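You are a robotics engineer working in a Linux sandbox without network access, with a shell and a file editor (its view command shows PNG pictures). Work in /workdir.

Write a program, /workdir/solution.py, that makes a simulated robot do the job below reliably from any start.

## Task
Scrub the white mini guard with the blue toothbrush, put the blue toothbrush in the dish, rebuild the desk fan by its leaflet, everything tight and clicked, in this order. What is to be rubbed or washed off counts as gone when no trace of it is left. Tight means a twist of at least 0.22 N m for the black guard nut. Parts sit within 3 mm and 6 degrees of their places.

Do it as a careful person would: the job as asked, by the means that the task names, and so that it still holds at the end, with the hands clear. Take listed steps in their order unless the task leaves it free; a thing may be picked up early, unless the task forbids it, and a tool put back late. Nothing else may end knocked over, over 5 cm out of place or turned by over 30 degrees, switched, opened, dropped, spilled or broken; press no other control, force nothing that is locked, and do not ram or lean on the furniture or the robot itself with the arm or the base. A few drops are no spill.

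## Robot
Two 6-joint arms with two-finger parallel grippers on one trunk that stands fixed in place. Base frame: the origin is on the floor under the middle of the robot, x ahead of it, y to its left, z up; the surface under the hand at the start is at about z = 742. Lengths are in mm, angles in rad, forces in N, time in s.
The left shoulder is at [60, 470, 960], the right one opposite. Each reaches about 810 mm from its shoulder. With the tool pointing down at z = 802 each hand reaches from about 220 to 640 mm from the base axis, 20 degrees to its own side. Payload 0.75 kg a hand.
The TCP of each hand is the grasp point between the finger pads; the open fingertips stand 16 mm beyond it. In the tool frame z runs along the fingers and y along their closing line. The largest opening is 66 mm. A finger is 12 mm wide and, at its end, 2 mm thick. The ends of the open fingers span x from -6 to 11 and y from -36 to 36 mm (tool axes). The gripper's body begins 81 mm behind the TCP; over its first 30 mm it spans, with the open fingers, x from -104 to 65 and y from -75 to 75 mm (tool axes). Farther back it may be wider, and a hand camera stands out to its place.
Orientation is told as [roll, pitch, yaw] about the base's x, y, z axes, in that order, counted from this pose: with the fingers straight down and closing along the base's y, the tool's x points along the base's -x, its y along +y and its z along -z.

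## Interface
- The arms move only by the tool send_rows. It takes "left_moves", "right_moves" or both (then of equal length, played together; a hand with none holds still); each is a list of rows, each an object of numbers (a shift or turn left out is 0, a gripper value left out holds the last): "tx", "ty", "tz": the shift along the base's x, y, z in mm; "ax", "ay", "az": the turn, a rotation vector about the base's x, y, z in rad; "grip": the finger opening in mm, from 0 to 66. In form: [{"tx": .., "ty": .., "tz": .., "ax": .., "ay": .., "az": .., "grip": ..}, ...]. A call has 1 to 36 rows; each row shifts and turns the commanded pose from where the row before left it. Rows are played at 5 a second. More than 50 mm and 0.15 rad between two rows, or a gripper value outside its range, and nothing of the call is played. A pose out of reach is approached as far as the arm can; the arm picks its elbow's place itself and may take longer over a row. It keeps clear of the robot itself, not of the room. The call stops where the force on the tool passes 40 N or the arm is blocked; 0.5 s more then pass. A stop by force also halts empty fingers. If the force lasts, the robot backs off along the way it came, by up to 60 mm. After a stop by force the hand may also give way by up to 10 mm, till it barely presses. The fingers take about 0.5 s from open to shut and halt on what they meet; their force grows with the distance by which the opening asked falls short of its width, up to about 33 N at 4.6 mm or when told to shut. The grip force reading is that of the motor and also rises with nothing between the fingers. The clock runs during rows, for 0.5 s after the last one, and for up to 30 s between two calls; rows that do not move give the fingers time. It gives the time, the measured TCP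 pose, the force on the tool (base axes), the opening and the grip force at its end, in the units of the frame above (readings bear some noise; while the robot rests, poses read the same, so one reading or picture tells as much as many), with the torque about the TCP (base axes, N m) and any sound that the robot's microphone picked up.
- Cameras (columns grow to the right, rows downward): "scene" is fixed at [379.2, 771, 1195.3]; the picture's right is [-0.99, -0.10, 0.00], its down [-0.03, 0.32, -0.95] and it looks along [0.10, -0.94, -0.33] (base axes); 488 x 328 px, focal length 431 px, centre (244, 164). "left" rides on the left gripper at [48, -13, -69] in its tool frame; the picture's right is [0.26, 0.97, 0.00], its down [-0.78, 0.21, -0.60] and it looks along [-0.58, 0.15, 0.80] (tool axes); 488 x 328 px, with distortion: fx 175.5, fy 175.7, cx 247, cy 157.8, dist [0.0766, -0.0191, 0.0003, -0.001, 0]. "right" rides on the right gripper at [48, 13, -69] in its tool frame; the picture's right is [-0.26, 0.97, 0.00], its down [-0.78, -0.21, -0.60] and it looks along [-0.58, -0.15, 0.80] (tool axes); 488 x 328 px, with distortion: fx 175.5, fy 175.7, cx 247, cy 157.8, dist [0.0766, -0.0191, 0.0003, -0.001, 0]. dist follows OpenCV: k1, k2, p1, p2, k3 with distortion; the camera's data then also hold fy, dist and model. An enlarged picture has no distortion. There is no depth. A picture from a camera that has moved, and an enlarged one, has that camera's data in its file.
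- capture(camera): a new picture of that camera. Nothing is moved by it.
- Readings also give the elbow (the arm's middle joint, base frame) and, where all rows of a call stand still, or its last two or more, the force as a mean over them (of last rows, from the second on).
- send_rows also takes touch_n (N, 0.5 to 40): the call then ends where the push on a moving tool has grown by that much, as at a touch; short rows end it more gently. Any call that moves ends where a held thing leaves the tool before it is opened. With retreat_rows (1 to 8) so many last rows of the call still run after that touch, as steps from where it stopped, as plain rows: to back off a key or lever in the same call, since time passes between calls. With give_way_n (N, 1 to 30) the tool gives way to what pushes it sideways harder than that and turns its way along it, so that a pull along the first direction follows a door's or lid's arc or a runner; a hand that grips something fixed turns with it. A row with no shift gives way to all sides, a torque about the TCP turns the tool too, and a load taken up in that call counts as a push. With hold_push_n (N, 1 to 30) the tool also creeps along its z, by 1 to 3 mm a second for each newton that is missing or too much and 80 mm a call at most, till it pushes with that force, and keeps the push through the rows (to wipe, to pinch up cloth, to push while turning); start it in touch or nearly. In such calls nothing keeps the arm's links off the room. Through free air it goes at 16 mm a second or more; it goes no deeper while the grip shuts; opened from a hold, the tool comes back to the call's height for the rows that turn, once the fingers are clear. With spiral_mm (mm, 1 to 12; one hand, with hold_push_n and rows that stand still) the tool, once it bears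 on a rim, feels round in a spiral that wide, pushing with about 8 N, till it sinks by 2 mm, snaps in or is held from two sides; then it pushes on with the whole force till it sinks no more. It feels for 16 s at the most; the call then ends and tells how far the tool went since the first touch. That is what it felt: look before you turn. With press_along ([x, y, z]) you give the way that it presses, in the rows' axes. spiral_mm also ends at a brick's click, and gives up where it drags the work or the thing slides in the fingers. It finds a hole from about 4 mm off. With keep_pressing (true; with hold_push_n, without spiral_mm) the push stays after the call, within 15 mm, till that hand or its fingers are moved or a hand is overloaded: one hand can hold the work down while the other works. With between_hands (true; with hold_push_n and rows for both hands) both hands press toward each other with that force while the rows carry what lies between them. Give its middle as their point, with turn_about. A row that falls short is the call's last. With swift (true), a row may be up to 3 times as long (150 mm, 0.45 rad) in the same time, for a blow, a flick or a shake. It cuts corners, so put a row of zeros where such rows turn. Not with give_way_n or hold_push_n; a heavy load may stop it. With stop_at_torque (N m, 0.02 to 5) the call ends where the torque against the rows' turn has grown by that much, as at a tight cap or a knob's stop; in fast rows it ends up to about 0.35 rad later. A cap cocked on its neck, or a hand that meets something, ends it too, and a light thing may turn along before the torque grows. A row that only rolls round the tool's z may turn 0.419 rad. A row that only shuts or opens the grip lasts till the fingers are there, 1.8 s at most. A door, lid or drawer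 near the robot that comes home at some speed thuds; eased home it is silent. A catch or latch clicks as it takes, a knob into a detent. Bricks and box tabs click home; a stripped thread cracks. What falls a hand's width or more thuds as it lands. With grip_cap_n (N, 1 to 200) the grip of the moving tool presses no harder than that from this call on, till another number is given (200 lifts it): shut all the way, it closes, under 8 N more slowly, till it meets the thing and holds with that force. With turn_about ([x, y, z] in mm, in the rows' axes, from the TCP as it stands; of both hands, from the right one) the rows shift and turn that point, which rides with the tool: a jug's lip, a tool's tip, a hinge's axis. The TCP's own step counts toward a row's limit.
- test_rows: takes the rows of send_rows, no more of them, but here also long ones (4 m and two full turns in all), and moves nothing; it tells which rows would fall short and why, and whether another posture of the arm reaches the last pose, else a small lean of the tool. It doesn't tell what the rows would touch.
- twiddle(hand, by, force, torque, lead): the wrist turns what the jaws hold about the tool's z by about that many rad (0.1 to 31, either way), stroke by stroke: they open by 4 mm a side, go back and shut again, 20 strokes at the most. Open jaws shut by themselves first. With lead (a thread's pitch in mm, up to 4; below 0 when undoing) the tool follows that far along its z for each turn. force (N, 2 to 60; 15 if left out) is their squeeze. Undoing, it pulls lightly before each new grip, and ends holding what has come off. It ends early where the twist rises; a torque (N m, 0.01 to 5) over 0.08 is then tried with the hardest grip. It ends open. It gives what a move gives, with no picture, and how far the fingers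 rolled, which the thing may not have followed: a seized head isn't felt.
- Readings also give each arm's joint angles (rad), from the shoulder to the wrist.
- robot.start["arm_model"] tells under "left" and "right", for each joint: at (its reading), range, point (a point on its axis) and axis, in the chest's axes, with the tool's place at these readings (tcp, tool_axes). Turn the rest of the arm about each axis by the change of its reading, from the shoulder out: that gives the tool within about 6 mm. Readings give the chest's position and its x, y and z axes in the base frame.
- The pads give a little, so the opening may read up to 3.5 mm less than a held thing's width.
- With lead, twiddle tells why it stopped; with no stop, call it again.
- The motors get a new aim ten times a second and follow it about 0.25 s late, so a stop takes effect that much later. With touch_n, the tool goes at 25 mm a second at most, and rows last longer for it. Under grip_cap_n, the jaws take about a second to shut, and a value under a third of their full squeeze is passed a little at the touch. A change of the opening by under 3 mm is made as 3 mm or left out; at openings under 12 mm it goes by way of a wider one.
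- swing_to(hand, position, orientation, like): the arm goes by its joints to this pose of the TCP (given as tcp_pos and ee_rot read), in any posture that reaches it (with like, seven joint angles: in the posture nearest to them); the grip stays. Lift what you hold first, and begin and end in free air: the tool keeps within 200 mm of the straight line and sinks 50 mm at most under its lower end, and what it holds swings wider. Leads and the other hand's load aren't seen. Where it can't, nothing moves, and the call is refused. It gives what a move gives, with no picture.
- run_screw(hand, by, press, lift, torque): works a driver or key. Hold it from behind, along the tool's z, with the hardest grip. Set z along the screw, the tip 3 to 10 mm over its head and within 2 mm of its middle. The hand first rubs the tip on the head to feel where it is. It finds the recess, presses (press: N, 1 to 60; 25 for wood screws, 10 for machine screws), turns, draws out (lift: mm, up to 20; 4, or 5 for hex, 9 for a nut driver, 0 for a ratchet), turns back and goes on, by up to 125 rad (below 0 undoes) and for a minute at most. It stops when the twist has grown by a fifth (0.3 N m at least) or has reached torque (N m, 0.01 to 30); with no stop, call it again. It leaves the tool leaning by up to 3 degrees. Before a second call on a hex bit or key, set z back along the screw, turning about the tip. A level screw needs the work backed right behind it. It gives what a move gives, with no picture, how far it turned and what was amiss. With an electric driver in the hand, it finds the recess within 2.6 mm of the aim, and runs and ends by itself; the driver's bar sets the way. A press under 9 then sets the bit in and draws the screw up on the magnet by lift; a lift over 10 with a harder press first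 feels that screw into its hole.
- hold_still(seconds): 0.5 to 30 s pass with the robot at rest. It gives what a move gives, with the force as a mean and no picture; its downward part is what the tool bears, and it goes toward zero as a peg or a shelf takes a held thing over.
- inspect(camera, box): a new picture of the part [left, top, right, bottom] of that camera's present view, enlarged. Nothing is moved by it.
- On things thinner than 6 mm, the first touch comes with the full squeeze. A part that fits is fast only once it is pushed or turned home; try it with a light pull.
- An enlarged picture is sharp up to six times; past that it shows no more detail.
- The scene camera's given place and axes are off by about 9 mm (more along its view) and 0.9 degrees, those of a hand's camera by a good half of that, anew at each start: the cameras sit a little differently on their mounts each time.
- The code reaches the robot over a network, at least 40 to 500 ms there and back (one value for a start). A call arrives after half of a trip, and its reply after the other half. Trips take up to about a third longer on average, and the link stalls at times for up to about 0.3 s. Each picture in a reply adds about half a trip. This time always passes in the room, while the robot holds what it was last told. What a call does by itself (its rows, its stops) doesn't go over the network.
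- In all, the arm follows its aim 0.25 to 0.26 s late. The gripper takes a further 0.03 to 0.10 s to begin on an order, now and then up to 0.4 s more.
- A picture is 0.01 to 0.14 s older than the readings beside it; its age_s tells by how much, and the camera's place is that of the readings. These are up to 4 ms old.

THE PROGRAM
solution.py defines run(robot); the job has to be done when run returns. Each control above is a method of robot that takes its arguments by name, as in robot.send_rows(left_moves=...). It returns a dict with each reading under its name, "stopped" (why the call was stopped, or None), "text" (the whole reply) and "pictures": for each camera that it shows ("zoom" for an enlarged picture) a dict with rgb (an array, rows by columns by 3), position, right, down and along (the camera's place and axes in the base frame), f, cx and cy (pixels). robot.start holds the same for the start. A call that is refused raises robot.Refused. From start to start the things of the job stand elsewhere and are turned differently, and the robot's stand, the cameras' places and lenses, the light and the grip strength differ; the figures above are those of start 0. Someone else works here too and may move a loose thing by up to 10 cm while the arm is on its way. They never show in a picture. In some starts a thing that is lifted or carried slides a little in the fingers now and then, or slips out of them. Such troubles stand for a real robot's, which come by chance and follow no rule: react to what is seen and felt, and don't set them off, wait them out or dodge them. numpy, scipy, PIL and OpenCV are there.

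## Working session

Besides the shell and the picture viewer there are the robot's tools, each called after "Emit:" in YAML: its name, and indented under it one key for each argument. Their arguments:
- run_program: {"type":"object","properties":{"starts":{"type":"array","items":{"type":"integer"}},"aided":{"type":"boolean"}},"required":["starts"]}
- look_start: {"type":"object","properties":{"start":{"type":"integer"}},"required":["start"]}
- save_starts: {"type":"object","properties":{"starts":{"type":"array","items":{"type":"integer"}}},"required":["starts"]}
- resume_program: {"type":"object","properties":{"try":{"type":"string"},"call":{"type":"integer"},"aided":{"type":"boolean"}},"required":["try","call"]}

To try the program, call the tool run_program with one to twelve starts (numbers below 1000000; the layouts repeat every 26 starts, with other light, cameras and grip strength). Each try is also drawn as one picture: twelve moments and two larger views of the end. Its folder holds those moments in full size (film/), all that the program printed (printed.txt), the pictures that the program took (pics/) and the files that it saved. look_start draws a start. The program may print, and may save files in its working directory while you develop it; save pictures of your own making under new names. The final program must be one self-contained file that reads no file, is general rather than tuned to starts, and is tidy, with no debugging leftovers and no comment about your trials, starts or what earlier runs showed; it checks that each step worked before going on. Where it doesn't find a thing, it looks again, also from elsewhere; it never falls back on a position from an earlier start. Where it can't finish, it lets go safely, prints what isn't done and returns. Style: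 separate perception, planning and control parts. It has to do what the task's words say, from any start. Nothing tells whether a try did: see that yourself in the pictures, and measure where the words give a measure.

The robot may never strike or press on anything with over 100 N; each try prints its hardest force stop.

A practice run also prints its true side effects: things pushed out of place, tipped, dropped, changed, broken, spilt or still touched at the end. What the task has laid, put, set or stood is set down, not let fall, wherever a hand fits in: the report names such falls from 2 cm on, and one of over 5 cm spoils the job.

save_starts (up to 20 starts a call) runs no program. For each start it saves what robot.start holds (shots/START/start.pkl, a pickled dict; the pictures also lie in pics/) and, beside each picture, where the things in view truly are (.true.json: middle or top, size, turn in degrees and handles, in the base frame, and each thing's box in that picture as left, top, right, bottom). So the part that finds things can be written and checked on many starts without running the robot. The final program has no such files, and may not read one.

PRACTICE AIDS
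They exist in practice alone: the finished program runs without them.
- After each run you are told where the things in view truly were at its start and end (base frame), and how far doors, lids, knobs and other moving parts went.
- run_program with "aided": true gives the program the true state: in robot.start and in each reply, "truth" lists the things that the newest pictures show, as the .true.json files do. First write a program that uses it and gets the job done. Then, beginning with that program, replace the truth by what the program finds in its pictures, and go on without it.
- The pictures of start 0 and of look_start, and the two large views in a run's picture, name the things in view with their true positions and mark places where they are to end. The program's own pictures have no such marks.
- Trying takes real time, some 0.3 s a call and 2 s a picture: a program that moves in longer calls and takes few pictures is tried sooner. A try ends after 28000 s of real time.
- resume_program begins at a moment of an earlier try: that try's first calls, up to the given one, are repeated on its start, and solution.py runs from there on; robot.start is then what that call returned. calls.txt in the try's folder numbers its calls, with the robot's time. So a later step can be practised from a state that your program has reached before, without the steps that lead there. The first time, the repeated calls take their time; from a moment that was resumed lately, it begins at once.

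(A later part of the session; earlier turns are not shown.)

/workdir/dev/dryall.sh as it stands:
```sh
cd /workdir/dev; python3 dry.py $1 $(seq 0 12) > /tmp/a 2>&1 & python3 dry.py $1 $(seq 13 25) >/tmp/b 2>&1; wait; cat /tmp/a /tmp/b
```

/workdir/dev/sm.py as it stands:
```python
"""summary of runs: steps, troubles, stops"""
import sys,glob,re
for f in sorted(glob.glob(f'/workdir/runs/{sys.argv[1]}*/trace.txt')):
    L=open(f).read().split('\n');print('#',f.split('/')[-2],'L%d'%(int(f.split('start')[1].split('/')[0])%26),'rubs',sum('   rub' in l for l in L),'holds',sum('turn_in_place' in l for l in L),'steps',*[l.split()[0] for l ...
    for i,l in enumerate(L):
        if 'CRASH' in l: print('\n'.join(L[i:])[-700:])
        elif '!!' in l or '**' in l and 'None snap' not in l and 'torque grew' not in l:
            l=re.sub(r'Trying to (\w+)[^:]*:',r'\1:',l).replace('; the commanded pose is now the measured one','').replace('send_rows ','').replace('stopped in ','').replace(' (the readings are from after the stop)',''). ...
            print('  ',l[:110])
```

```bash
cd /workdir && ls && wc -l src/*.py && cat build.sh
```

```text
__pycache__
build.sh
dev
old
pics
runs
shots
solution.py
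src
start0
v
    18 src/00_head.py
   197 src/10_geometry.py
    40 src/12_solids.py
   222 src/20_views.py
   186 src/30_fit.py
    96 src/32_find.py
   167 src/35_parts.py
   127 src/38_bench.py
   352 src/50_plan.py
   265 src/60_arm.py
   310 src/70_hands.py
   343 src/80_job.py
  2323 total
#!/bin/bash
# ./build.sh final | ./build.sh [install args, e.g. "resume=('027_start14','impeller'),stop='teal'"]
cd /workdir
if [ "$1" = final ]; then cat src/*.py | grep -v '#DEV$' > solution.py; else
(echo "import os;os.environ['OMP_NUM_THREADS']=os.environ['OPENBLAS_NUM_THREADS']='1'"; cat src/*.py; echo "import sys;sys.path.insert(0,'/workdir/dev');import spy;spy.install(globals(),$1)") > solution.py; fi
mkdir -p /tmp/chk && cd /tmp/chk && python3 /workdir/solution.py
```

```bash
cd /workdir && ls -d runs/060* 2>/dev/null || ls | head -50; python3 dev/sm.py 060 | head -150
```

```text
runs/060_start130
runs/060_start131
runs/060_start132
runs/060_start133
runs/060_start138
runs/060_start141
# 060_start130 L0 rubs 0 holds 0 steps 0 76 204 515
   90 120 ** TEST DROP: held thing left tool
   90 120 !! clear: right hand was stopped: TEST DROP: held thing left tool.
   124 170 !! clear: orange rim cap is not where it was.
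   219 305 ** TEST DROP: held thing left tool thud
   219 305 !! mount: right hand was stopped: TEST DROP: held thing left tool.
   319 426 !! mount: white mini guard can't be found.
   417 571 !! mount: white mini guard can't be found.
   515 722 !! mount: white mini guard can't be found.
   515 722 !! Not done: mount white guard; tighten guard nut; click impeller on; mount teal guard; click far rim 
# 060_start131 L1 rubs 0 holds 0 steps 0 76 188 292 476 790
   92 108 ** TEST DROP: held thing left tool
   92 108 !! clear: left hand was stopped: TEST DROP: held thing left tool.
   142 171 ** TEST DROP: held thing left tool
   142 171 !! clear: right hand was stopped: TEST DROP: held thing left tool.
   203 252 ** TEST DROP: held thing left tool thud
   203 252 !! mount: right hand was stopped: TEST DROP: held thing left tool.
   307 391 ** TEST DROP: held thing left tool
   307 391 !! tighten: left hand was stopped: TEST DROP: held thing left tool.
   492 678 ** TEST DROP: held thing left tool
   492 678 !! click: left hand was stopped: TEST DROP: held thing left tool.
   594 783 !! click: yellow impeller can't be found.
   692 902 !! click: yellow impeller can't be found.
   790 1019 !! click: yellow impeller can't be found.
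   790 1019 !! Not done: click impeller on; mount teal guard; click far rim cap on; click near rim cap on
# 060_start132 L2 rubs 0 holds 0 steps 0 76 250 291 529 670 704 737 984
   88 105 ** TEST DROP: held thing left tool thud
   88 105 !! clear: right hand was stopped: TEST DROP: held thing left tool.
   156 196 ** TEST DROP: held thing left tool thud
   156 196 !! clear: right hand was stopped: TEST DROP: held thing left tool.
   306 385 ** TEST DROP: held thing left tool
   306 385 !! tighten: left hand was stopped: TEST DROP: held thing left tool.
   342 426 !! tighten: black guard nut is not where it was.
   546 734 ** TEST DROP: held thing left tool thud
   546 734 !! click: left hand was stopped: TEST DROP: held thing left tool.
   637 847 !! click: yellow impeller has not clicked.
   818 1087 !! click: orange rim cap does not go onto its seat.
   848 1136 !! click: orange rim cap is not where it was.
   954 1264 !! click: orange rim cap has not clicked.
   984 1297 !! click: orange rim cap has not clicked.
   986 1302 !! Not done: click near rim cap on
# 060_start133 L3 rubs 0 holds 0 steps 0 76 202 280 461 569 891
   88 118 ** TEST DROP: held thing left tool
   88 118 !! clear: right hand was stopped: TEST DROP: held thing left tool.
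   158 224 ** TEST DROP: held thing left tool
   158 224 !! clear: left hand was stopped: TEST DROP: held thing left tool.
   208 299 !! mount: white mini guard is not where it was.
   296 434 ** TEST DROP: held thing left tool thud
   296 434 !! tighten: left hand was stopped: TEST DROP: held thing left tool.
   477 739 ** TEST DROP: held thing left tool thud
   477 739 !! click: left hand was stopped: TEST DROP: held thing left tool.
   593 905 ** TEST DROP: held thing left tool
   593 905 !! mount: right hand was stopped: TEST DROP: held thing left tool.
   695 1025 !! mount: teal front guard can't be found.
   793 1162 !! mount: teal front guard can't be found.
   891 1300 !! mount: teal front guard can't be found.
   891 1300 !! Not done: mount teal guard; click far rim cap on; click near rim cap on
# 060_start138 L8 rubs 0 holds 0 steps 0 76 293 336 524 654 734 768 803
   89 105 ** TEST DROP: held thing left tool thud
   89 105 !! clear: right hand was stopped: TEST DROP: held thing left tool.
   141 166 !! clear: orange rim cap is not where it was.
   216 262 ** row 6 (right hand): held thing left tool
   216 262 !! clear: right hand was stopped: row 6 (right hand): held thing left tool.
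   351 442 ** TEST DROP: held thing left tool thud
   351 442 !! tighten: left hand was stopped: TEST DROP: held thing left tool.
   541 718 ** TEST DROP: held thing left tool thud
   541 718 !! click: left hand was stopped: TEST DROP: held thing left tool.
   586 773 ** row 7 (left hand): held thing left tool
   586 773 !! click: left hand was stopped: row 7 (left hand): held thing left tool.
   673 879 ** TEST DROP: held thing left tool
   673 879 !! mount: right hand was stopped: TEST DROP: held thing left tool.
   805 1039 !! The job is done.
# 060_start141 L11 rubs 0 holds 0 steps 0 76 207 291 414 523 599 715 748
   97 114 ** TEST DROP: held thing left tool
   97 114 !! clear: right hand was stopped: TEST DROP: held thing left tool.
   135 172 !! clear: orange rim cap is not where it was.
   223 292 ** TEST DROP: held thing left tool thud
   223 292 !! mount: right hand was stopped: TEST DROP: held thing left tool.
   434 620 ** TEST DROP: held thing left tool thud
   434 620 !! click: left hand was stopped: TEST DROP: held thing left tool.
   536 744 ** TEST DROP: held thing left tool
   536 744 !! mount: right hand was stopped: TEST DROP: held thing left tool.
   618 852 ** TEST DROP: held thing left tool
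   618 852 !! click: left hand was stopped: TEST DROP: held thing left tool.
   750 1004 !! The job is done.
```

```bash
cd /workdir && ./build.sh "troubles=7" && (bash dev/dryall.sh > /tmp/dry.txt 2>&1 &) ; cat src/00_head.py src/10_geometry.py src/12_solids.py src/20_views.py
```

```text
"""Scrub the white guard, put the toothbrush in the dish and rebuild the desk fan."""

import collections
import contextlib
import dataclasses
import functools
import itertools
import math

import cv2
import numpy as np
from scipy import ndimage, sparse
from scipy.sparse.csgraph import connected_components
from scipy.spatial import ConvexHull
from scipy.spatial.distance import cdist
from scipy.spatial.transform import Rotation


# ======================================================================
# Geometry and arm kinematics
# ======================================================================

UP = np.array([0.0, 0.0, 1.0])
TOOL_DOWN = np.diag([-1.0, 1.0, -1.0])
SIDES = ("left", "right")
TABLE_Z = 742.0
BOTH = (1, -1)


def rot_y(a):
    c, s = math.cos(a), math.sin(a)
    return np.array([[c, 0, s], [0, 1, 0], [-s, 0, c]])


def rot_z(a):
    c, s = math.cos(a), math.sin(a)
    return np.array([[c, -s, 0], [s, c, 0], [0, 0, 1]])


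def rot(vector):
    return cv2.Rodrigues(np.array(vector, float))[0]


def rotvec(R):
    return Rotation.from_matrix(R).as_rotvec()


def pose(R=None, p=(0, 0, 0)):
    T = np.eye(4)
    if R is not None:
        T[:3, :3] = R
    T[:3, 3] = p
    return T


def inverse(T):
    return pose(T[:3, :3].T, -T[:3, :3].T @ T[:3, 3])


def apply(T, points):
    return np.asarray(points, float) @ T[:3, :3].T + T[:3, 3]


def shifted(T, shift):
    return pose(T[:3, :3], T[:3, 3] + shift)


def nudged(T, twist):
    """T shifted by twist[:3] and turned about its own origin by twist[3:], in base axes."""
    return pose(rot(twist[3:]) @ T[:3, :3], T[:3, 3] + twist[:3])


def difference(A, B):
    """The twist that takes B to A."""
    return np.concatenate([A[:3, 3] - B[:3, 3], rotvec(A[:3, :3] @ B[:3, :3].T)])


def is_near(A, B, distance):
    """Whether two poses are within a distance, a turn counting as 100 mm for each radian."""
    return norm(difference(A, B) * [1, 1, 1, 100, 100, 100]) < distance


def norm(v):
    return np.linalg.norm(v, axis=-1)


def unit(v):
    v = np.asarray(v, float)
    return v / np.maximum(np.linalg.norm(v, axis=-1, keepdims=True), 1e-9)


def wrap(angle, period=2 * math.pi):
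    return (angle + period / 2) % period - period / 2


def heading(angle):
    return np.array([math.cos(angle), math.sin(angle), 0.0])


def spokes(count):
    return np.array([heading(2 * math.pi * (i + 0.5) / count) for i in range(count)])


def bearing(v):
    return math.atan2(v[1], v[0])


def yaw_of(T):
    return bearing(T[:3, 0])


def tilt_of(T):
    return math.acos(np.clip(T[2, 2], -1, 1))


def roll_of(T):
    return math.atan2(T[2, 1], T[2, 2])


def upright(p, yaw=0.0):
    return pose(rot_z(yaw), p)


def tool_rotation(yaw, lean=0.0):
    """Fingers closing level and across `yaw`, their tips leaning that way by `lean`."""
    return rot_z(yaw) @ rot_y(-lean) @ TOOL_DOWN


def pinch(point, lean, yaw=0.0, depth=0.0):
    """The tool pose whose fingertips reach `depth` beyond the point."""
    return pose(tool_rotation(yaw, lean), point) @ pose(p=[-2.5, 0, depth - 16])


def fingertip(point, lean, yaw=0.0):
    """The tool pose that has the lowest part of its fingertips at the point."""
    return pinch(point, lean, yaw) @ pose(p=[-np.clip(15 * lean, -4.5, 4.5), 0, 0])


PAD = pose(p=[2.5, 0, 10])


def backed(T, distance):
    """A tool pose drawn back along its fingers."""
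    return shifted(T, -distance * T[:3, 2])


def raised(T, height):
    return shifted(T, height * UP)


def between(A, B, step, turn_step):
    """Evenly spaced poses from just after A to B."""
    d = difference(B, A)
    n = max(1, math.ceil(norm(d[:3]) / step), math.ceil(norm(d[3:]) / turn_step))
    return [nudged(A, d * (i + 1) / n) for i in range(n)]


class Kinematics:
    """One arm: its nominal chain, and the joint and camera errors that calibration finds."""

    UPPER_ARM, ELBOW_SET, FOREARM, HAND = 305.85, 0.19595, 300.0, 199.8
    LOW = np.array([-3.0, -1.76, 0.1, -2.9, 0.2, -3.03])
    HIGH = np.array([3.0, 1.22, 3.0, 2.9, 2.1, 3.03])
    CAMERA_MOUNT = {"left": ([-0.5437, -0.4182, 1.2640], [47.7, -12.7, -68.7]),
                    "right": ([-0.4483, -0.5823, 1.7591], [47.7, 12.7, -68.7])}

    def __init__(self, side):
        self.sign = 1 if side == "right" else -1
        self.shoulder = np.array([60.0, -470.0 * self.sign, 960.0])
        turn, place = self.CAMERA_MOUNT[side]
        self.nominal_mount = pose(rot(turn), place)
        self.joint_error = np.zeros(6)
        self.mount_error = np.zeros(6)

    @property
    def mount(self):
        return nudged(self.nominal_mount, self.mount_error)

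    def chain(self, q):
        """The tool pose, and a point on and the direction of each joint axis."""
        s = self.sign
        waist = rot_z(s * q[0])
        elbow = self.shoulder + waist @ rot_y(q[1] + self.ELBOW_SET)[:, 2] * self.UPPER_ARM
        forearm = waist @ rot_y(q[1] + q[2])
        wrist = elbow + forearm[:, 2] * self.FOREARM
        rolled = forearm @ rot_z(s * q[3])
        tool = rolled @ rot_y(q[4]) @ rot_z(s * q[5])
        points = np.array([self.shoulder, self.shoulder, elbow, wrist, wrist, wrist])
        axes = np.array([s * UP, waist[:, 1], waist[:, 1], s * forearm[:, 2], rolled[:, 1], s * tool[:, 2]])
        return pose(tool, wrist + tool[:, 2] * self.HAND), points, axes

    def forward(self, q):
        return self.chain(q)[0]

    def jacobian(self, q, point=None):
        tool, points, axes = self.chain(q)
        point = tool[:3, 3] if point is None else point
        return np.vstack([np.cross(axes, point - points).T, axes.T])

    def wrist(self, T):
        """The wrist's place at this tool pose, from the shoulder."""
        return T[:3, 3] - T[:3, 2] * self.HAND - self.shoulder

    def joints(self, T):
        """Joint angles for a tool pose; out of reach, those of the stretched arm."""
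        s, a, b = self.sign, self.UPPER_ARM, self.FOREARM
        w = self.wrist(T)
        bend = math.acos(max(-1.0, min(1.0, (w @ w - a * a - b * b) / (2 * a * b))))
        lift = math.atan2(math.hypot(w[0], w[1]), w[2]) - math.atan2(b * math.sin(bend), a + b * math.cos(bend))
        M = (rot_z(bearing(w)) @ rot_y(lift + bend)).T @ T[:3, :3]
        return np.array([s * bearing(w), lift - self.ELBOW_SET, bend + self.ELBOW_SET,
                         s * math.atan2(M[1, 2], M[0, 2]), math.acos(max(-1.0, min(1.0, M[2, 2]))),
                         s * math.atan2(M[2, 1], -M[2, 0])])


def solid(bottom, top, x=0.0, y=0.0, half=(0, 0), r=0.0, hole=-1e6):
    """An upright prism: a rectangle of these half sizes grown by r, hollow out to `hole`."""
    return [x, y, 0.0, *half, hole, r, bottom, top]


def block(xs, ys, top):
    return solid(-50, top, sum(xs) / 2, sum(ys) / 2, ((xs[1] - xs[0]) / 2, (ys[1] - ys[0]) / 2))


def placed(solids, T):
    """Upright prisms that hold these solids once they are moved by T."""
    out = np.array(solids, float)
    half_height, slant = (out[:, 8] - out[:, 7]) / 2, norm(T[2, :2])
    middle = apply(T, np.column_stack([out[:, :2], out[:, 7] + half_height]))
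    rise = abs(T[2, 2]) * half_height + out[:, 3:5] @ np.abs(T[2, :2]) + slant * out[:, 6]
    out[:, :2], out[:, 2], out[:, 7], out[:, 8] = middle[:, :2], yaw_of(T), middle[:, 2] - rise, middle[:, 2] + rise
    return out


def outline(solids):
    """Points round the top and bottom of each solid."""
    points = []
    for x, y, _, half_x, half_y, _, r, bottom, top in solids:
        out = spokes(4 * math.ceil(0.8 + r / 16))
        points += [np.sign(out) * [half_x, half_y, 0] + r * out + [x, y, z] for z in (bottom, top)]
    return np.vstack(points)


def gaps(points, solids):
    """For each solid, its distance from the nearest of the points; negative if one is inside."""
    x, y, yaw, half_x, half_y, hole, r, bottom, top = solids.T
    dx, dy, z = points[:, :1] - x, points[:, 1:2] - y, points[:, 2:]

    def corner(a, b):
        return np.where((a > 0) & (b > 0), np.sqrt(a * a + b * b), np.maximum(a, b))

    core = corner(np.abs(dx * np.cos(yaw) + dy * np.sin(yaw)) - half_x, np.abs(dy * np.cos(yaw) - dx * np.sin(yaw)) - half_y)
    return corner(np.maximum(core - r, hole - core), np.maximum(bottom - z, z - top)).min(0)


# ======================================================================
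# Perception: pictures and self-calibration
# ======================================================================

class Lens:
    """Maps between rays in a camera's frame and pixel indices."""

    def __init__(self, picture):
        self.focal = np.array([picture["f"], picture.get("fy", picture["f"])], float)
        self.centre = np.array([picture["cx"], picture["cy"]], float) - 0.5
        self.dist = np.array(picture["dist"], float) if picture.get("dist") is not None else None
        self.size = np.array(picture["rgb"].shape[1::-1])

    def project(self, v):
        n = v[..., :2] / np.maximum(v[..., 2:], 1e-3)
        if self.dist is not None:
            k1, k2, p1, p2, _ = self.dist
            x, y = np.clip(n[..., 0], -3, 3), np.clip(n[..., 1], -3, 3)
            r2 = np.minimum(x * x + y * y, 3.5)
            n = n * (1 + k1 * r2 + k2 * r2 * r2)[..., None] + np.stack(
                [2 * p1 * x * y + p2 * (r2 + 2 * x * x), p1 * (r2 + 2 * y * y) + 2 * p2 * x * y], -1)
        return n * self.focal + self.centre

    def rays(self, pixels):
        n = (np.asarray(pixels, float).reshape(-1, 2) - self.centre) / self.focal
        if self.dist is not None and len(n):
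            n = cv2.undistortPointsIter(n[:, None], np.eye(3), self.dist, None, None, (3, 50, 1e-9))[:, 0]
        return np.column_stack([n, np.ones(len(n))])


def finger_planes():
    """The faces of a hull round one finger, its pad lying in the tool's plane y = 0."""
    sections = [(17, -5, 9, 4), (0, -10, 14, 12), (-44, -28, 28, 26), (-62, -28, 28, 30)]
    return ConvexHull([(x, y, z) for z, back, front, thick in sections
                       for x in (back, front) for y in (-0.5, thick)]).equations


FINGER_PLANES = finger_planes()


class View:
    """A hand camera's picture, placed by the calibrated kinematics of its arm."""

    def __init__(self, picture, kin, opening):
        self.rgb = np.ascontiguousarray(picture["rgb"], np.uint8)
        self.lens = Lens(picture)
        self.kin = kin
        self.opening = opening
        u, _, vt = np.linalg.svd(np.array([picture["right"], picture["down"], picture["along"]], float).T)
        self.read_joints = kin.joints(pose(u @ vt, picture["position"]) @ inverse(kin.nominal_mount))
        self.place()

    def place(self, reading_noise=0.0):
        self.joints = self.read_joints + self.kin.joint_error + reading_noise
        self.tool = self.kin.forward(self.joints)
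        self.camera = self.tool @ self.kin.mount
        self.eye = self.camera[:3, 3]

    def to_camera(self, points):
        return (np.asarray(points, float) - self.eye) @ self.camera[:3, :3]

    def project(self, points):
        return self.lens.project(self.to_camera(points))

    def directions(self, pixels):
        return unit(self.lens.rays(pixels) @ self.camera[:3, :3].T)

    def on_level(self, pixels, z):
        """Where the rays through these pixels meet the height z."""
        d = self.directions(pixels)
        return self.eye + d * ((z - self.eye[2]) / np.minimum(d[:, 2:], -1e-3))

    def behind_fingers(self, points):
        """Which of these points the hand's own fingers hide."""
        eye, ends = self.kin.mount[:3, 3], apply(inverse(self.tool), points)
        hidden = np.zeros(ends.shape[:-1], bool)
        for sign in (1, -1):
            normals = FINGER_PLANES[:, :3] * [1, sign, 1]
            outside = normals @ eye + FINGER_PLANES[:, 3] - FINGER_PLANES[:, 1] * self.opening / 2
            rate = (ends - eye) @ normals.T
            crossing = -outside / np.where(np.abs(rate) < 1e-9, 1e-9, rate)
            hidden |= np.where(rate < 0, crossing, 0).max(-1) < np.where(rate >= 0, crossing, 1).min(-1)
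        return hidden

    def clear(self):
        """Mask of the pixels that show something other than the fingers."""
        width, height = self.lens.size
        pixels = np.stack(np.meshgrid(np.linspace(0, width - 1, width // 4), np.linspace(0, height - 1, height // 4)), -1)
        hidden = self.behind_fingers(self.eye + 500 * self.directions(pixels)).reshape(pixels.shape[:2])
        return 1 - cv2.resize(cv2.dilate(hidden.astype(np.uint8), np.ones((3, 3))), (int(width), int(height)),
                              interpolation=cv2.INTER_NEAREST)

    def log_colour(self):
        return np.log(self.rgb.astype(np.float32) + 10)

    def in_picture(self, points):
        local = self.to_camera(points)
        pixels = self.lens.project(local)
        return (local[..., 2] > 10) & (pixels > 2).all(-1) & (pixels < self.lens.size - 3).all(-1)

    def sample(self, image, points):
        """The image's values where a two-dimensional array of points is seen."""
        pixels = np.clip(self.project(points), -9, 9999).astype(np.float32)
        return cv2.remap(image, pixels[..., 0], pixels[..., 1], cv2.INTER_LINEAR, borderMode=cv2.BORDER_REPLICATE)

    def shows(self, points):
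        return self.in_picture(points) & (self.sample(self.clear, points) > 0)


def view_features(view):
    grey = cv2.cvtColor(view.rgb, cv2.COLOR_RGB2GRAY)
    sift = cv2.SIFT_create(900, contrastThreshold=0.015, enable_precise_upscale=True)
    keys, descriptors = sift.detectAndCompute(grey, view.clear)
    if len(keys) < 2:
        return np.zeros((0, 3)), np.zeros((0, 128), np.float32)
    return view.lens.rays([k.pt for k in keys]), np.sqrt(descriptors / descriptors.sum(1, keepdims=True))


def match_features(first, second):
    """Index pairs of the features that two views share."""
    if min(len(first[0]), len(second[0])) < 20:
        return []
    likeness = first[1] @ second[1].T
    rows = np.arange(len(likeness))
    best = likeness.argmax(1)
    mutual = likeness.argmax(0)[best] == rows
    nearest = 1 - likeness[rows, best]
    likeness[rows, best] = 0
    a = np.flatnonzero(mutual & (nearest < 0.55 * (1 - likeness.max(1))))
    if len(a) < 18:
        return []
    _, fits = cv2.findEssentialMat(first[0][a, :2], second[0][best[a], :2], np.eye(3), cv2.RANSAC, 0.99, 0.004, 300)
    if fits is None or fits.sum() < 15:
        return []
    return [(i, best[i]) for i in a[fits[:, 0] > 0]]


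def feature_tracks(views):
    """Scene points seen in several views: first guesses, and (view, point, x, y) for each sighting."""
    features = [view_features(v) for v in views]
    first = np.cumsum([0] + [len(f[0]) for f in features])
    links = np.array([(first[i] + a, first[j] + b) for i in range(len(views)) for j in range(i)
                      for a, b in match_features(features[i], features[j])]).reshape(-1, 2)
    graph = sparse.coo_matrix((np.ones(len(links)), links.T), shape=(first[-1], first[-1]))
    labels = connected_components(graph, directed=False)[1]
    rays = np.vstack([f[0] for f in features])
    owner = np.repeat(np.arange(len(views)), np.diff(first))
    points, sightings = [], []
    for label in np.flatnonzero(np.bincount(labels) >= 3):
        members = np.flatnonzero(labels == label)
        if len(set(owner[members])) < max(3, len(members) - 1):
            continue
        eyes = np.array([views[i].eye for i in owner[members]])
        along = unit([views[owner[m]].camera[:3, :3] @ rays[m] for m in members])
        across = np.eye(3) - along[:, :, None] * along[:, None, :]
        if np.linalg.eigvalsh(across.sum(0))[0] < 0.02:
            continue
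        point = np.linalg.solve(across.sum(0), np.einsum("nij,nj->i", across, eyes))
        if (unit(point - eyes) * along).sum(1).min() > math.cos(0.2):
            sightings += [(owner[m], len(points), *rays[m, :2]) for m in members]
            points.append(point)
    return np.array(points), np.array(sightings)


JOINT_ERROR_SPREAD = [0.02, 0.01, 0.02, 0.06, 0.04, 0.06]
MOUNT_ERROR_SPREAD = [5.0, 5.0, 5.0, 0.008, 0.008, 0.008]
READING_NOISE = 0.0005


def calibrate(views, arms):
    """Bundle adjustment of both arms' joint offsets and camera mounts.

    Returns the standard deviation, in mm, that is left in the cameras' places on the hands.
    """
    points, sightings = feature_tracks(views)
    if len(points) < 50:
        return math.inf
    vi, pi, seen = sightings[:, 0].astype(int), sightings[:, 1].astype(int), sightings[:, 2:]
    n, shared = len(views), 12 * len(arms)
    noise = np.zeros((n, 6))
    prior = 1 / np.array((JOINT_ERROR_SPREAD + MOUNT_ERROR_SPREAD) * len(arms) + [READING_NOISE] * 6 * n) ** 2
    focal = np.array([v.lens.focal[0] for v in views])[vi]
    rows = np.arange(len(vi) + 1)
    for iteration in range(22):
        chain = np.zeros((n, 6, len(prior)))
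        for i, view in enumerate(views):
            k = 12 * arms.index(view.kin)
            moves = view.kin.jacobian(view.joints, view.eye)
            chain[i, :, k:k + 6] = chain[i, :, shared + 6 * i:shared + 6 * i + 6] = moves
            chain[i, :3, k + 6:k + 9] = chain[i, 3:, k + 9:k + 12] = view.tool[:3, :3]
        chain = chain.reshape(6 * n, -1)
        cameras = np.array([v.camera for v in views])[vi]
        reach = points[pi] - cameras[:, :3, 3]
        local = np.einsum("nji,nj->ni", cameras[:, :3, :3], reach)
        depth = np.maximum(local[:, 2:], 20.0)
        miss = (local[:, :2] / depth - seen) * focal[:, None]
        weight = 1 / np.sqrt(1 + (norm(miss) / max(0.4, 15 * 0.7 ** iteration)) ** 2) / 0.25
        slope = np.concatenate([np.tile(np.eye(2), (len(vi), 1, 1)), -(local[:, :2] / depth)[:, :, None]], 2)
        by_point = slope @ cameras[:, :3, :3].transpose(0, 2, 1) * (focal * weight / depth[:, 0])[:, None, None]
        by_camera = np.concatenate([-by_point, np.cross(by_point, reach[:, None, :])], 2)
        A = sparse.bsr_matrix((by_camera, vi, rows), shape=(2 * len(vi), 6 * n))
        B = sparse.bsr_matrix((by_point, pi, rows), shape=(2 * len(vi), 3 * len(points)))
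        blocks = np.tile(1e-5 * np.eye(3), (len(points), 1, 1))
        np.add.at(blocks, pi, by_point.transpose(0, 2, 1) @ by_point)
        spread = sparse.bsr_matrix((np.linalg.inv(blocks), rows[:len(points)], rows[:len(points) + 1]))
        r = (miss * weight[:, None]).ravel()
        coupling = A.T @ B
        H = chain.T @ (A.T @ A - coupling @ spread @ coupling.T).toarray() @ chain + np.diag(prior)
        now = np.concatenate([np.r_[a.joint_error, a.mount_error] for a in arms] + [noise.ravel()])
        step = -np.linalg.solve(H, chain.T @ (A.T @ r - coupling @ (spread @ (B.T @ r))) + prior * now)
        points -= (spread @ (B.T @ r + coupling.T @ (chain @ step))).reshape(-1, 3)
        noise += step[shared:].reshape(n, 6)
        for arm, change in zip(arms, step[:shared].reshape(-1, 2, 6)):
            arm.joint_error = arm.joint_error + change[0]
            arm.mount_error = arm.mount_error + change[1]
        for view, jitter in zip(views, noise):
            view.place(jitter)
    return float(np.sqrt(np.diag(np.linalg.inv(H))[:shared].reshape(-1, 12)[:, 6:9].max()))
```

```bash
cd /workdir && cat src/30_fit.py src/32_find.py
```

```text
# ======================================================================
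# Perception: fitting a part's edges to pictures
# ======================================================================

# A tone is a mix of log red, green and blue that is higher inside an edge than outside it.
LIGHT = np.array([1, 1, 1]) / 3
DARK = -LIGHT
BLACK = np.array([-0.8, -0.9, 1.0])
GREY = np.array([-0.4, -0.6, 1.0])
RED = np.array([1.0, -1.0, 0.0])
ORANGE = np.array([1.2, -0.3, -0.8])
YELLOW = np.array([0.3, 0.7, -0.9])
TEAL = np.array([-1.0, 0.8, 0.3])
BLUE = np.array([-0.8, 0.0, 1.0])

NEAR, FAR = 1, -1


def edge_rows(tone, points, along, outward=(0, 0, 0), radius=0.0, side=0):
    """Samples of an edge that is sharp, or rounded about the points by a radius."""
    rows = np.zeros((len(points), 15))
    rows[:, 0:3], rows[:, 3:6], rows[:, 6:9], rows[:, 9:12] = points, along, outward, tone
    rows[:, 12], rows[:, 13] = radius, side
    return rows


def both_outlines(rows):
    return np.vstack([rows + np.eye(15)[14] * flank for flank in (100, -100)])


def ring(tone, r, z, count=36, x=0.0, y=0.0, side=0, wire=0.0):
    """A level circle; with a side, only its half that is NEAR to or FAR from the camera."""
    out = spokes(count)
    rows = edge_rows(tone, r * out + [x, y, z], np.cross(UP, out), 0 * out if wire else out, wire, side)
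    return both_outlines(rows) if wire else rows


def spaced(a, b, count):
    return np.linspace(a, b, 2 * count + 1)[1::2]


def rod(tone, a, b, radius, count=6):
    return both_outlines(edge_rows(tone, spaced(a, b, count), unit(np.subtract(b, a)), radius=radius))


def flanks(tone, xs, half_width, z):
    """The two sides of a strip that lies along x."""
    return np.vstack([edge_rows(tone, spaced(*[(x, s * half_width, z) for x in xs], 5), (1, 0, 0), (0, s, 0)) for s in BOTH])


def spine(tone, sections, spacing):
    """The outline of a long body, from its oval sections (x, z, half width, half height)."""
    rows = []
    for a, b in itertools.pairwise(np.array(sections)):
        x, z, wide, high = spaced(a, b, max(2, round((b[0] - a[0]) / spacing))).T
        along = unit([b[0] - a[0], 0, b[1] - a[1]])
        rows.append(edge_rows(tone, np.column_stack([x, 0 * x, z]), along, np.outer(np.sqrt(wide ** 2 - high ** 2), [0, 1, 0]), high))
    return both_outlines(np.vstack(rows))


def drum(tone, r, bottom, top, count=36):
    return np.vstack([ring(tone, r, top, count, side=FAR), ring(tone, r, bottom, count, side=NEAR),
                      rod(tone, (0, 0, bottom), (0, 0, top), r, count // 8)])


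class Profiles:
    """How strongly the tone falls at each distance across each visible edge sample."""

    STEPS = np.linspace(-1, 1, 61)

    def __init__(self, edges, T, views, reach):
        self.offsets = self.STEPS * reach
        found = [self.of_view(edges, T, view) for view in views]
        self.points, self.normals, self.fall, self.pixel, self.rows = (np.concatenate(c) for c in zip(*found))
        self.moves = np.hstack([self.normals, np.cross(self.points - T[:3, 3], self.normals)])

    def of_view(self, edges, T, view):
        points, along, outward = apply(T, edges[:, :3]), edges[:, 3:6] @ T[:3, :3].T, edges[:, 6:9] @ T[:3, :3].T
        sight = unit(points - view.eye)
        normals = unit(np.cross(along, sight))
        bulge = (normals * outward).sum(1)
        normals *= np.sign(edges[:, 14] + bulge)[:, None]
        points = points + normals * (np.hypot(edges[:, 12], bulge) * (edges[:, 12] > 0))[:, None]
        facing = edges[:, 13] * (outward * sight).sum(1) * np.sign(sight @ T[:3, 2]) >= 0
        rows = np.flatnonzero(facing & view.in_picture(points) & ~view.behind_fingers(points))
        points, normals = points[rows], normals[rows]
        pixel = view.to_camera(points)[:, 2] / view.lens.focal[0]
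        if not len(rows):
            return points, normals, np.zeros((0, len(self.offsets))), pixel, rows
        step = self.offsets[1] - self.offsets[0]
        blur = max(step, 0.8 * np.median(pixel))
        lines = points[:, None] + self.offsets[:, None] * normals[:, None]
        colours = sum(view.sample(view.log_colour, lines + k * blur * along[rows, None]) for k in (-1, 0, 1)) / 3
        tones = np.einsum("nsc,nc->ns", colours, edges[rows, 9:12])
        fall = -3 * blur / step * ndimage.gaussian_filter1d(tones, blur / step, order=1, mode="nearest")
        return points, normals, np.maximum(fall, 0), pixel, rows

    def best_shift(self, twists):
        """The twist, of those given, that puts most of the edges on a fall of their tone."""
        index = np.rint((twists @ self.moves.T - self.offsets[0]) / (self.offsets[1] - self.offsets[0]))
        worth = np.pad(self.fall / (self.fall + 0.3), ((0, 0), (1, 1)))
        index = np.clip(index.astype(int) + 1, 0, worth.shape[1] - 1)
        return twists[worth[np.arange(len(worth)), index].sum(1).argmax()]

    def peaks(self, window):
        """Offset and strength of the strongest fall near each sample."""
        fall, rows = self.fall, np.arange(len(self.fall))
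        crest = (fall[:, 1:-1] >= fall[:, :-2]) & (fall[:, 1:-1] > fall[:, 2:])
        k = 1 + (crest * fall[:, 1:-1] * np.exp(-0.5 * (self.offsets[1:-1] / window[:, None]) ** 2)).argmax(1)
        a, b, c = fall[rows, k - 1], fall[rows, k], fall[rows, k + 1]
        fraction = np.clip(0.5 * (a - c) / np.minimum(a - 2 * b + c, -1e-9), -1, 1)
        return self.offsets[k] + fraction * (self.offsets[1] - self.offsets[0]), b * crest[rows, k - 1]


# The share of the edges that match, and that share weighted by how much they tell of the part's turn.
Fit = collections.namedtuple("Fit", "pose share turn_share", defaults=(0.0, 0.0))


def refine(edges, T, guess, views, freedom, pixel):
    """Draws the pose T onto the nearest edges in the pictures."""
    firmness = np.linalg.inv(freedom.T @ freedom)
    for window in (2.5, 2.0, 1.5, 1.0, 0.7, 0.5, 0.4):
        profiles = Profiles(edges, T, views, 2.5 * window + 4 * pixel)
        if len(profiles.rows) < 12:
            return Fit(guess)
        slack = window + profiles.pixel
        offsets, strength = profiles.peaks(slack)
        weight = np.minimum(strength / 0.2, 1) ** 2 / (1 + (2 * offsets / slack) ** 2) ** 2 / (0.3 + 0.5 * profiles.pixel) ** 2
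        J = profiles.moves
        T = nudged(T, np.linalg.solve(J.T * weight @ J + firmness, J.T * weight @ offsets - firmness @ difference(T, guess)))
    on_edge = (np.abs(offsets) < 0.5 + 0.7 * profiles.pixel) & (strength > 0.08)
    lever = np.abs(J[:, 3:] @ T[:3, 2])
    return Fit(T, float(on_edge.mean()), float((lever @ on_edge + 60) / (lever.sum() + 60)))


def fit_edges(edges, guess, views, freedom, reach=8.0):
    """The pose near the guess at which the edges best match the pictures.

    The rows of `freedom` are the twists by which the guess may well be off.
    """
    profiles = Profiles(edges, guess, views, 1.3 * reach)
    if len(profiles.rows) < 12:
        return Fit(guess)
    effect = np.abs(freedom @ profiles.moves.T).max(1)
    starts = [guess]
    if ways := [i for i in np.argsort(-effect)[:3] if effect[i] > 1.5]:
        steps = [np.linspace(-1, 1, 17) * min(2.5, reach / effect[i]) for i in ways]
        starts.append(nudged(guess, profiles.best_shift(np.array(list(itertools.product(*steps))) @ freedom[ways])))
    return max((refine(edges, T, guess, views, freedom, np.median(profiles.pixel)) for T in starts),
               key=lambda fit: fit.share + 0.3 * fit.turn_share)


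def leeway(shift, height, tilt, turn):
    return np.diag([shift, shift, height, tilt, tilt, turn])


def fit_loosely(edges, guess, views):
    """Like fit_edges, for a part whose height and slant are hardly known."""
    for freedom in (leeway(5, 0.1, 0.001, 0.04), leeway(0.1, 12, 0.12, 0.001)) * 2 + (leeway(3, 3, 0.1, 0.03),):
        fit = fit_edges(edges, guess, views, freedom, 12)
        guess = fit.pose
    return fit


def play_in_fingers(tool, origin):
    """The twists by which a held part, with its origin here, may have slid or pivoted."""
    axes, lever = tool[:3, :3].T, origin - (tool @ PAD)[:3, 3]
    twists = np.block([[axes, np.zeros((3, 3))], [np.cross(axes, lever), axes]])
    return twists * np.array([2.5, 0.8, 2.0, 0.03, 0.06, 0.05])[:, None]


def fit_held(edges, T, views, tool):
    """The best fit for a part that the tool took at T and that may have slid or pivoted in the fingers since."""
    pad, best = tool @ PAD, Fit(T)
    guesses = [raised(pad @ pose(rot_y(pivot)) @ inverse(pad) @ T, -drop)
               for pivot in (0, 0.12, -0.12, 0.24, -0.24, 0.38, -0.38, 0.55, -0.55) for drop in (0, 3, 6)]
    guesses += [nudged(T, twist) for twist in np.random.default_rng(0).normal(0, 2, (50, 6)) @ play_in_fingers(tool, T[:3, 3])]
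    for guess in guesses:
        fit = fit_edges(edges, guess, views, play_in_fingers(tool, guess[:3, 3]), 12)
        if fit.share > 1.15 * best.share:
            best = fit
        if best.share > 0.68:
            break
    return best


# ======================================================================
# Perception: finding parts on the bench
# ======================================================================

def marks(tone, contrast, z, inside, outside):
    """Pairs of places at a height z, the tone being higher by the contrast at the first of each."""
    inside, outside = np.broadcast_arrays(np.array(inside, float)[..., :2], np.array(outside, float)[..., :2])
    return [(tuple(tone / contrast), z, a, b) for a, b in zip(inside, outside)]


def halo(tone, contrast, z, inside, outside, count=12):
    return marks(tone, contrast, z, inside * spokes(count), outside * spokes(count))


def stripe(tone, contrast, z, xs, inside, outside):
    return marks(tone, contrast, z, [(x, s * inside) for x in xs for s in (1, -1)],
                 [(x, s * outside) for x in xs for s in (1, -1)])


class Mosaic:
    """An area seen from straight above: for each height, the median of several views."""

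    CELL = 2.5

    def __init__(self, views, low, high, floor, hidden):
        self.views, self.floor, self.hidden = views, floor, hidden
        self.grid = np.stack(np.meshgrid(*(np.arange(a, b, self.CELL) for a, b in zip(low, high)), [0.0],
                                         indexing="ij"), -1)[:, :, 0]
        self.levels = {}
        self.gains = np.zeros((len(views), 1, 1, 3), np.float32)
        sparse_stack = self.stack(self.grid[::4, ::4] + floor * UP)
        for _ in range(3):
            excess = sparse_stack - self.gains - self.median(sparse_stack - self.gains)
            self.gains[:, 0, 0] += np.nan_to_num(self.median(excess.reshape(len(views), -1, 3).swapaxes(0, 1)))

    @staticmethod
    def median(stack):
        ordered, count = np.sort(stack, 0), np.isfinite(stack).sum(0, keepdims=True)
        return (np.take_along_axis(ordered, count // 2, 0) + np.take_along_axis(ordered, (count - 1) // 2, 0))[0] / 2

    def stack(self, points):
        def colours(view):
            seen = view.shows(points) & (unit(view.eye - points)[..., 2] > 0.5) & ~self.hidden(view.eye, points)
            return np.where(seen[..., None], view.sample(view.log_colour, points), np.nan)

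        return np.array([colours(view) for view in self.views])

    def level(self, z):
        if z not in self.levels:
            self.levels[z] = self.median(self.stack(self.grid + (self.floor + z) * UP) - self.gains)
        return self.levels[z]

    def matches(self, pattern, yaws, count, allowed):
        """The best of the allowed places for a pattern of marks, as (score, pose)."""
        rim = int(max(norm(p) for mark in pattern for p in mark[2:]) / self.CELL) + 2
        tones = {(tone, z): np.pad(self.level(z) @ np.float32(tone), rim, constant_values=np.nan)
                 for tone, z in {mark[:2] for mark in pattern}}
        rows, columns = self.grid.shape[:2]
        scores = np.zeros((len(yaws), rows, columns), np.float32)
        for score, yaw in zip(scores, yaws):
            for tone, z, *places in pattern:
                (i, j), (k, m) = np.rint(np.array(places) @ rot_z(yaw)[:2, :2].T / self.CELL).astype(int) + rim
                contrast = tones[tone, z][i:i + rows, j:j + columns] - tones[tone, z][k:k + rows, m:m + columns]
                score += np.clip(cv2.patchNaNs(contrast, 0), -0.5, 1) / len(pattern)
        scores = ndimage.gaussian_filter(scores, 0.6, mode=("wrap", "nearest", "nearest"))
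        best, found = np.where(allowed(self.grid), scores.max(0), -1), []
        for _ in range(count):
            i, j = np.unravel_index(best.argmax(), best.shape)
            found.append((float(best[i, j]), upright(self.grid[i, j] + self.floor * UP, yaws[scores[:, i, j].argmax()])))
            best[norm(self.grid - self.grid[i, j]) < 18] = -1
        return found


def home_in(pattern, guess, views):
    """The score and pose of a pattern's best match in the views near a guess, at any height and slant."""
    tones = np.array([mark[0] for mark in pattern])
    places = np.array([(*place, z) for _, z, *pair in pattern for place in pair])

    def scores(poses):
        points, total, count = np.array([apply(T, places) for T in poses]), 0.0, 0
        for view in views:
            colours, seen = view.sample(view.log_colour, points), view.shows(points)
            seen = seen[:, ::2] & seen[:, 1::2]
            total += seen * np.clip(((colours[:, ::2] - colours[:, 1::2]) * tones).sum(-1), -0.5, 1)
            count += seen
        return (total / np.maximum(count, 2)).mean(1)

    views = sorted(views, key=lambda view: (-view.shows(apply(guess, places[None])).mean().round(1), norm(view.eye - guess[:3, 3])))[:8]
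    slant = 0.2 if np.abs(places[:, :2]).max() > 50 else 0.0
    twists = np.random.default_rng(0).normal(size=(14, 150, 6)) * [9, 9, 12, slant, slant, 0.4 * slant]
    for batch, spread in zip(twists, np.geomspace(1, 0.1, len(twists))):
        poses = [guess] + [nudged(guess, spread * twist) for twist in batch]
        score, guess = max(zip(scores(poses), poses), key=lambda match: match[0] - 0.1 * tilt_of(match[1]))
    return float(score), guess
```

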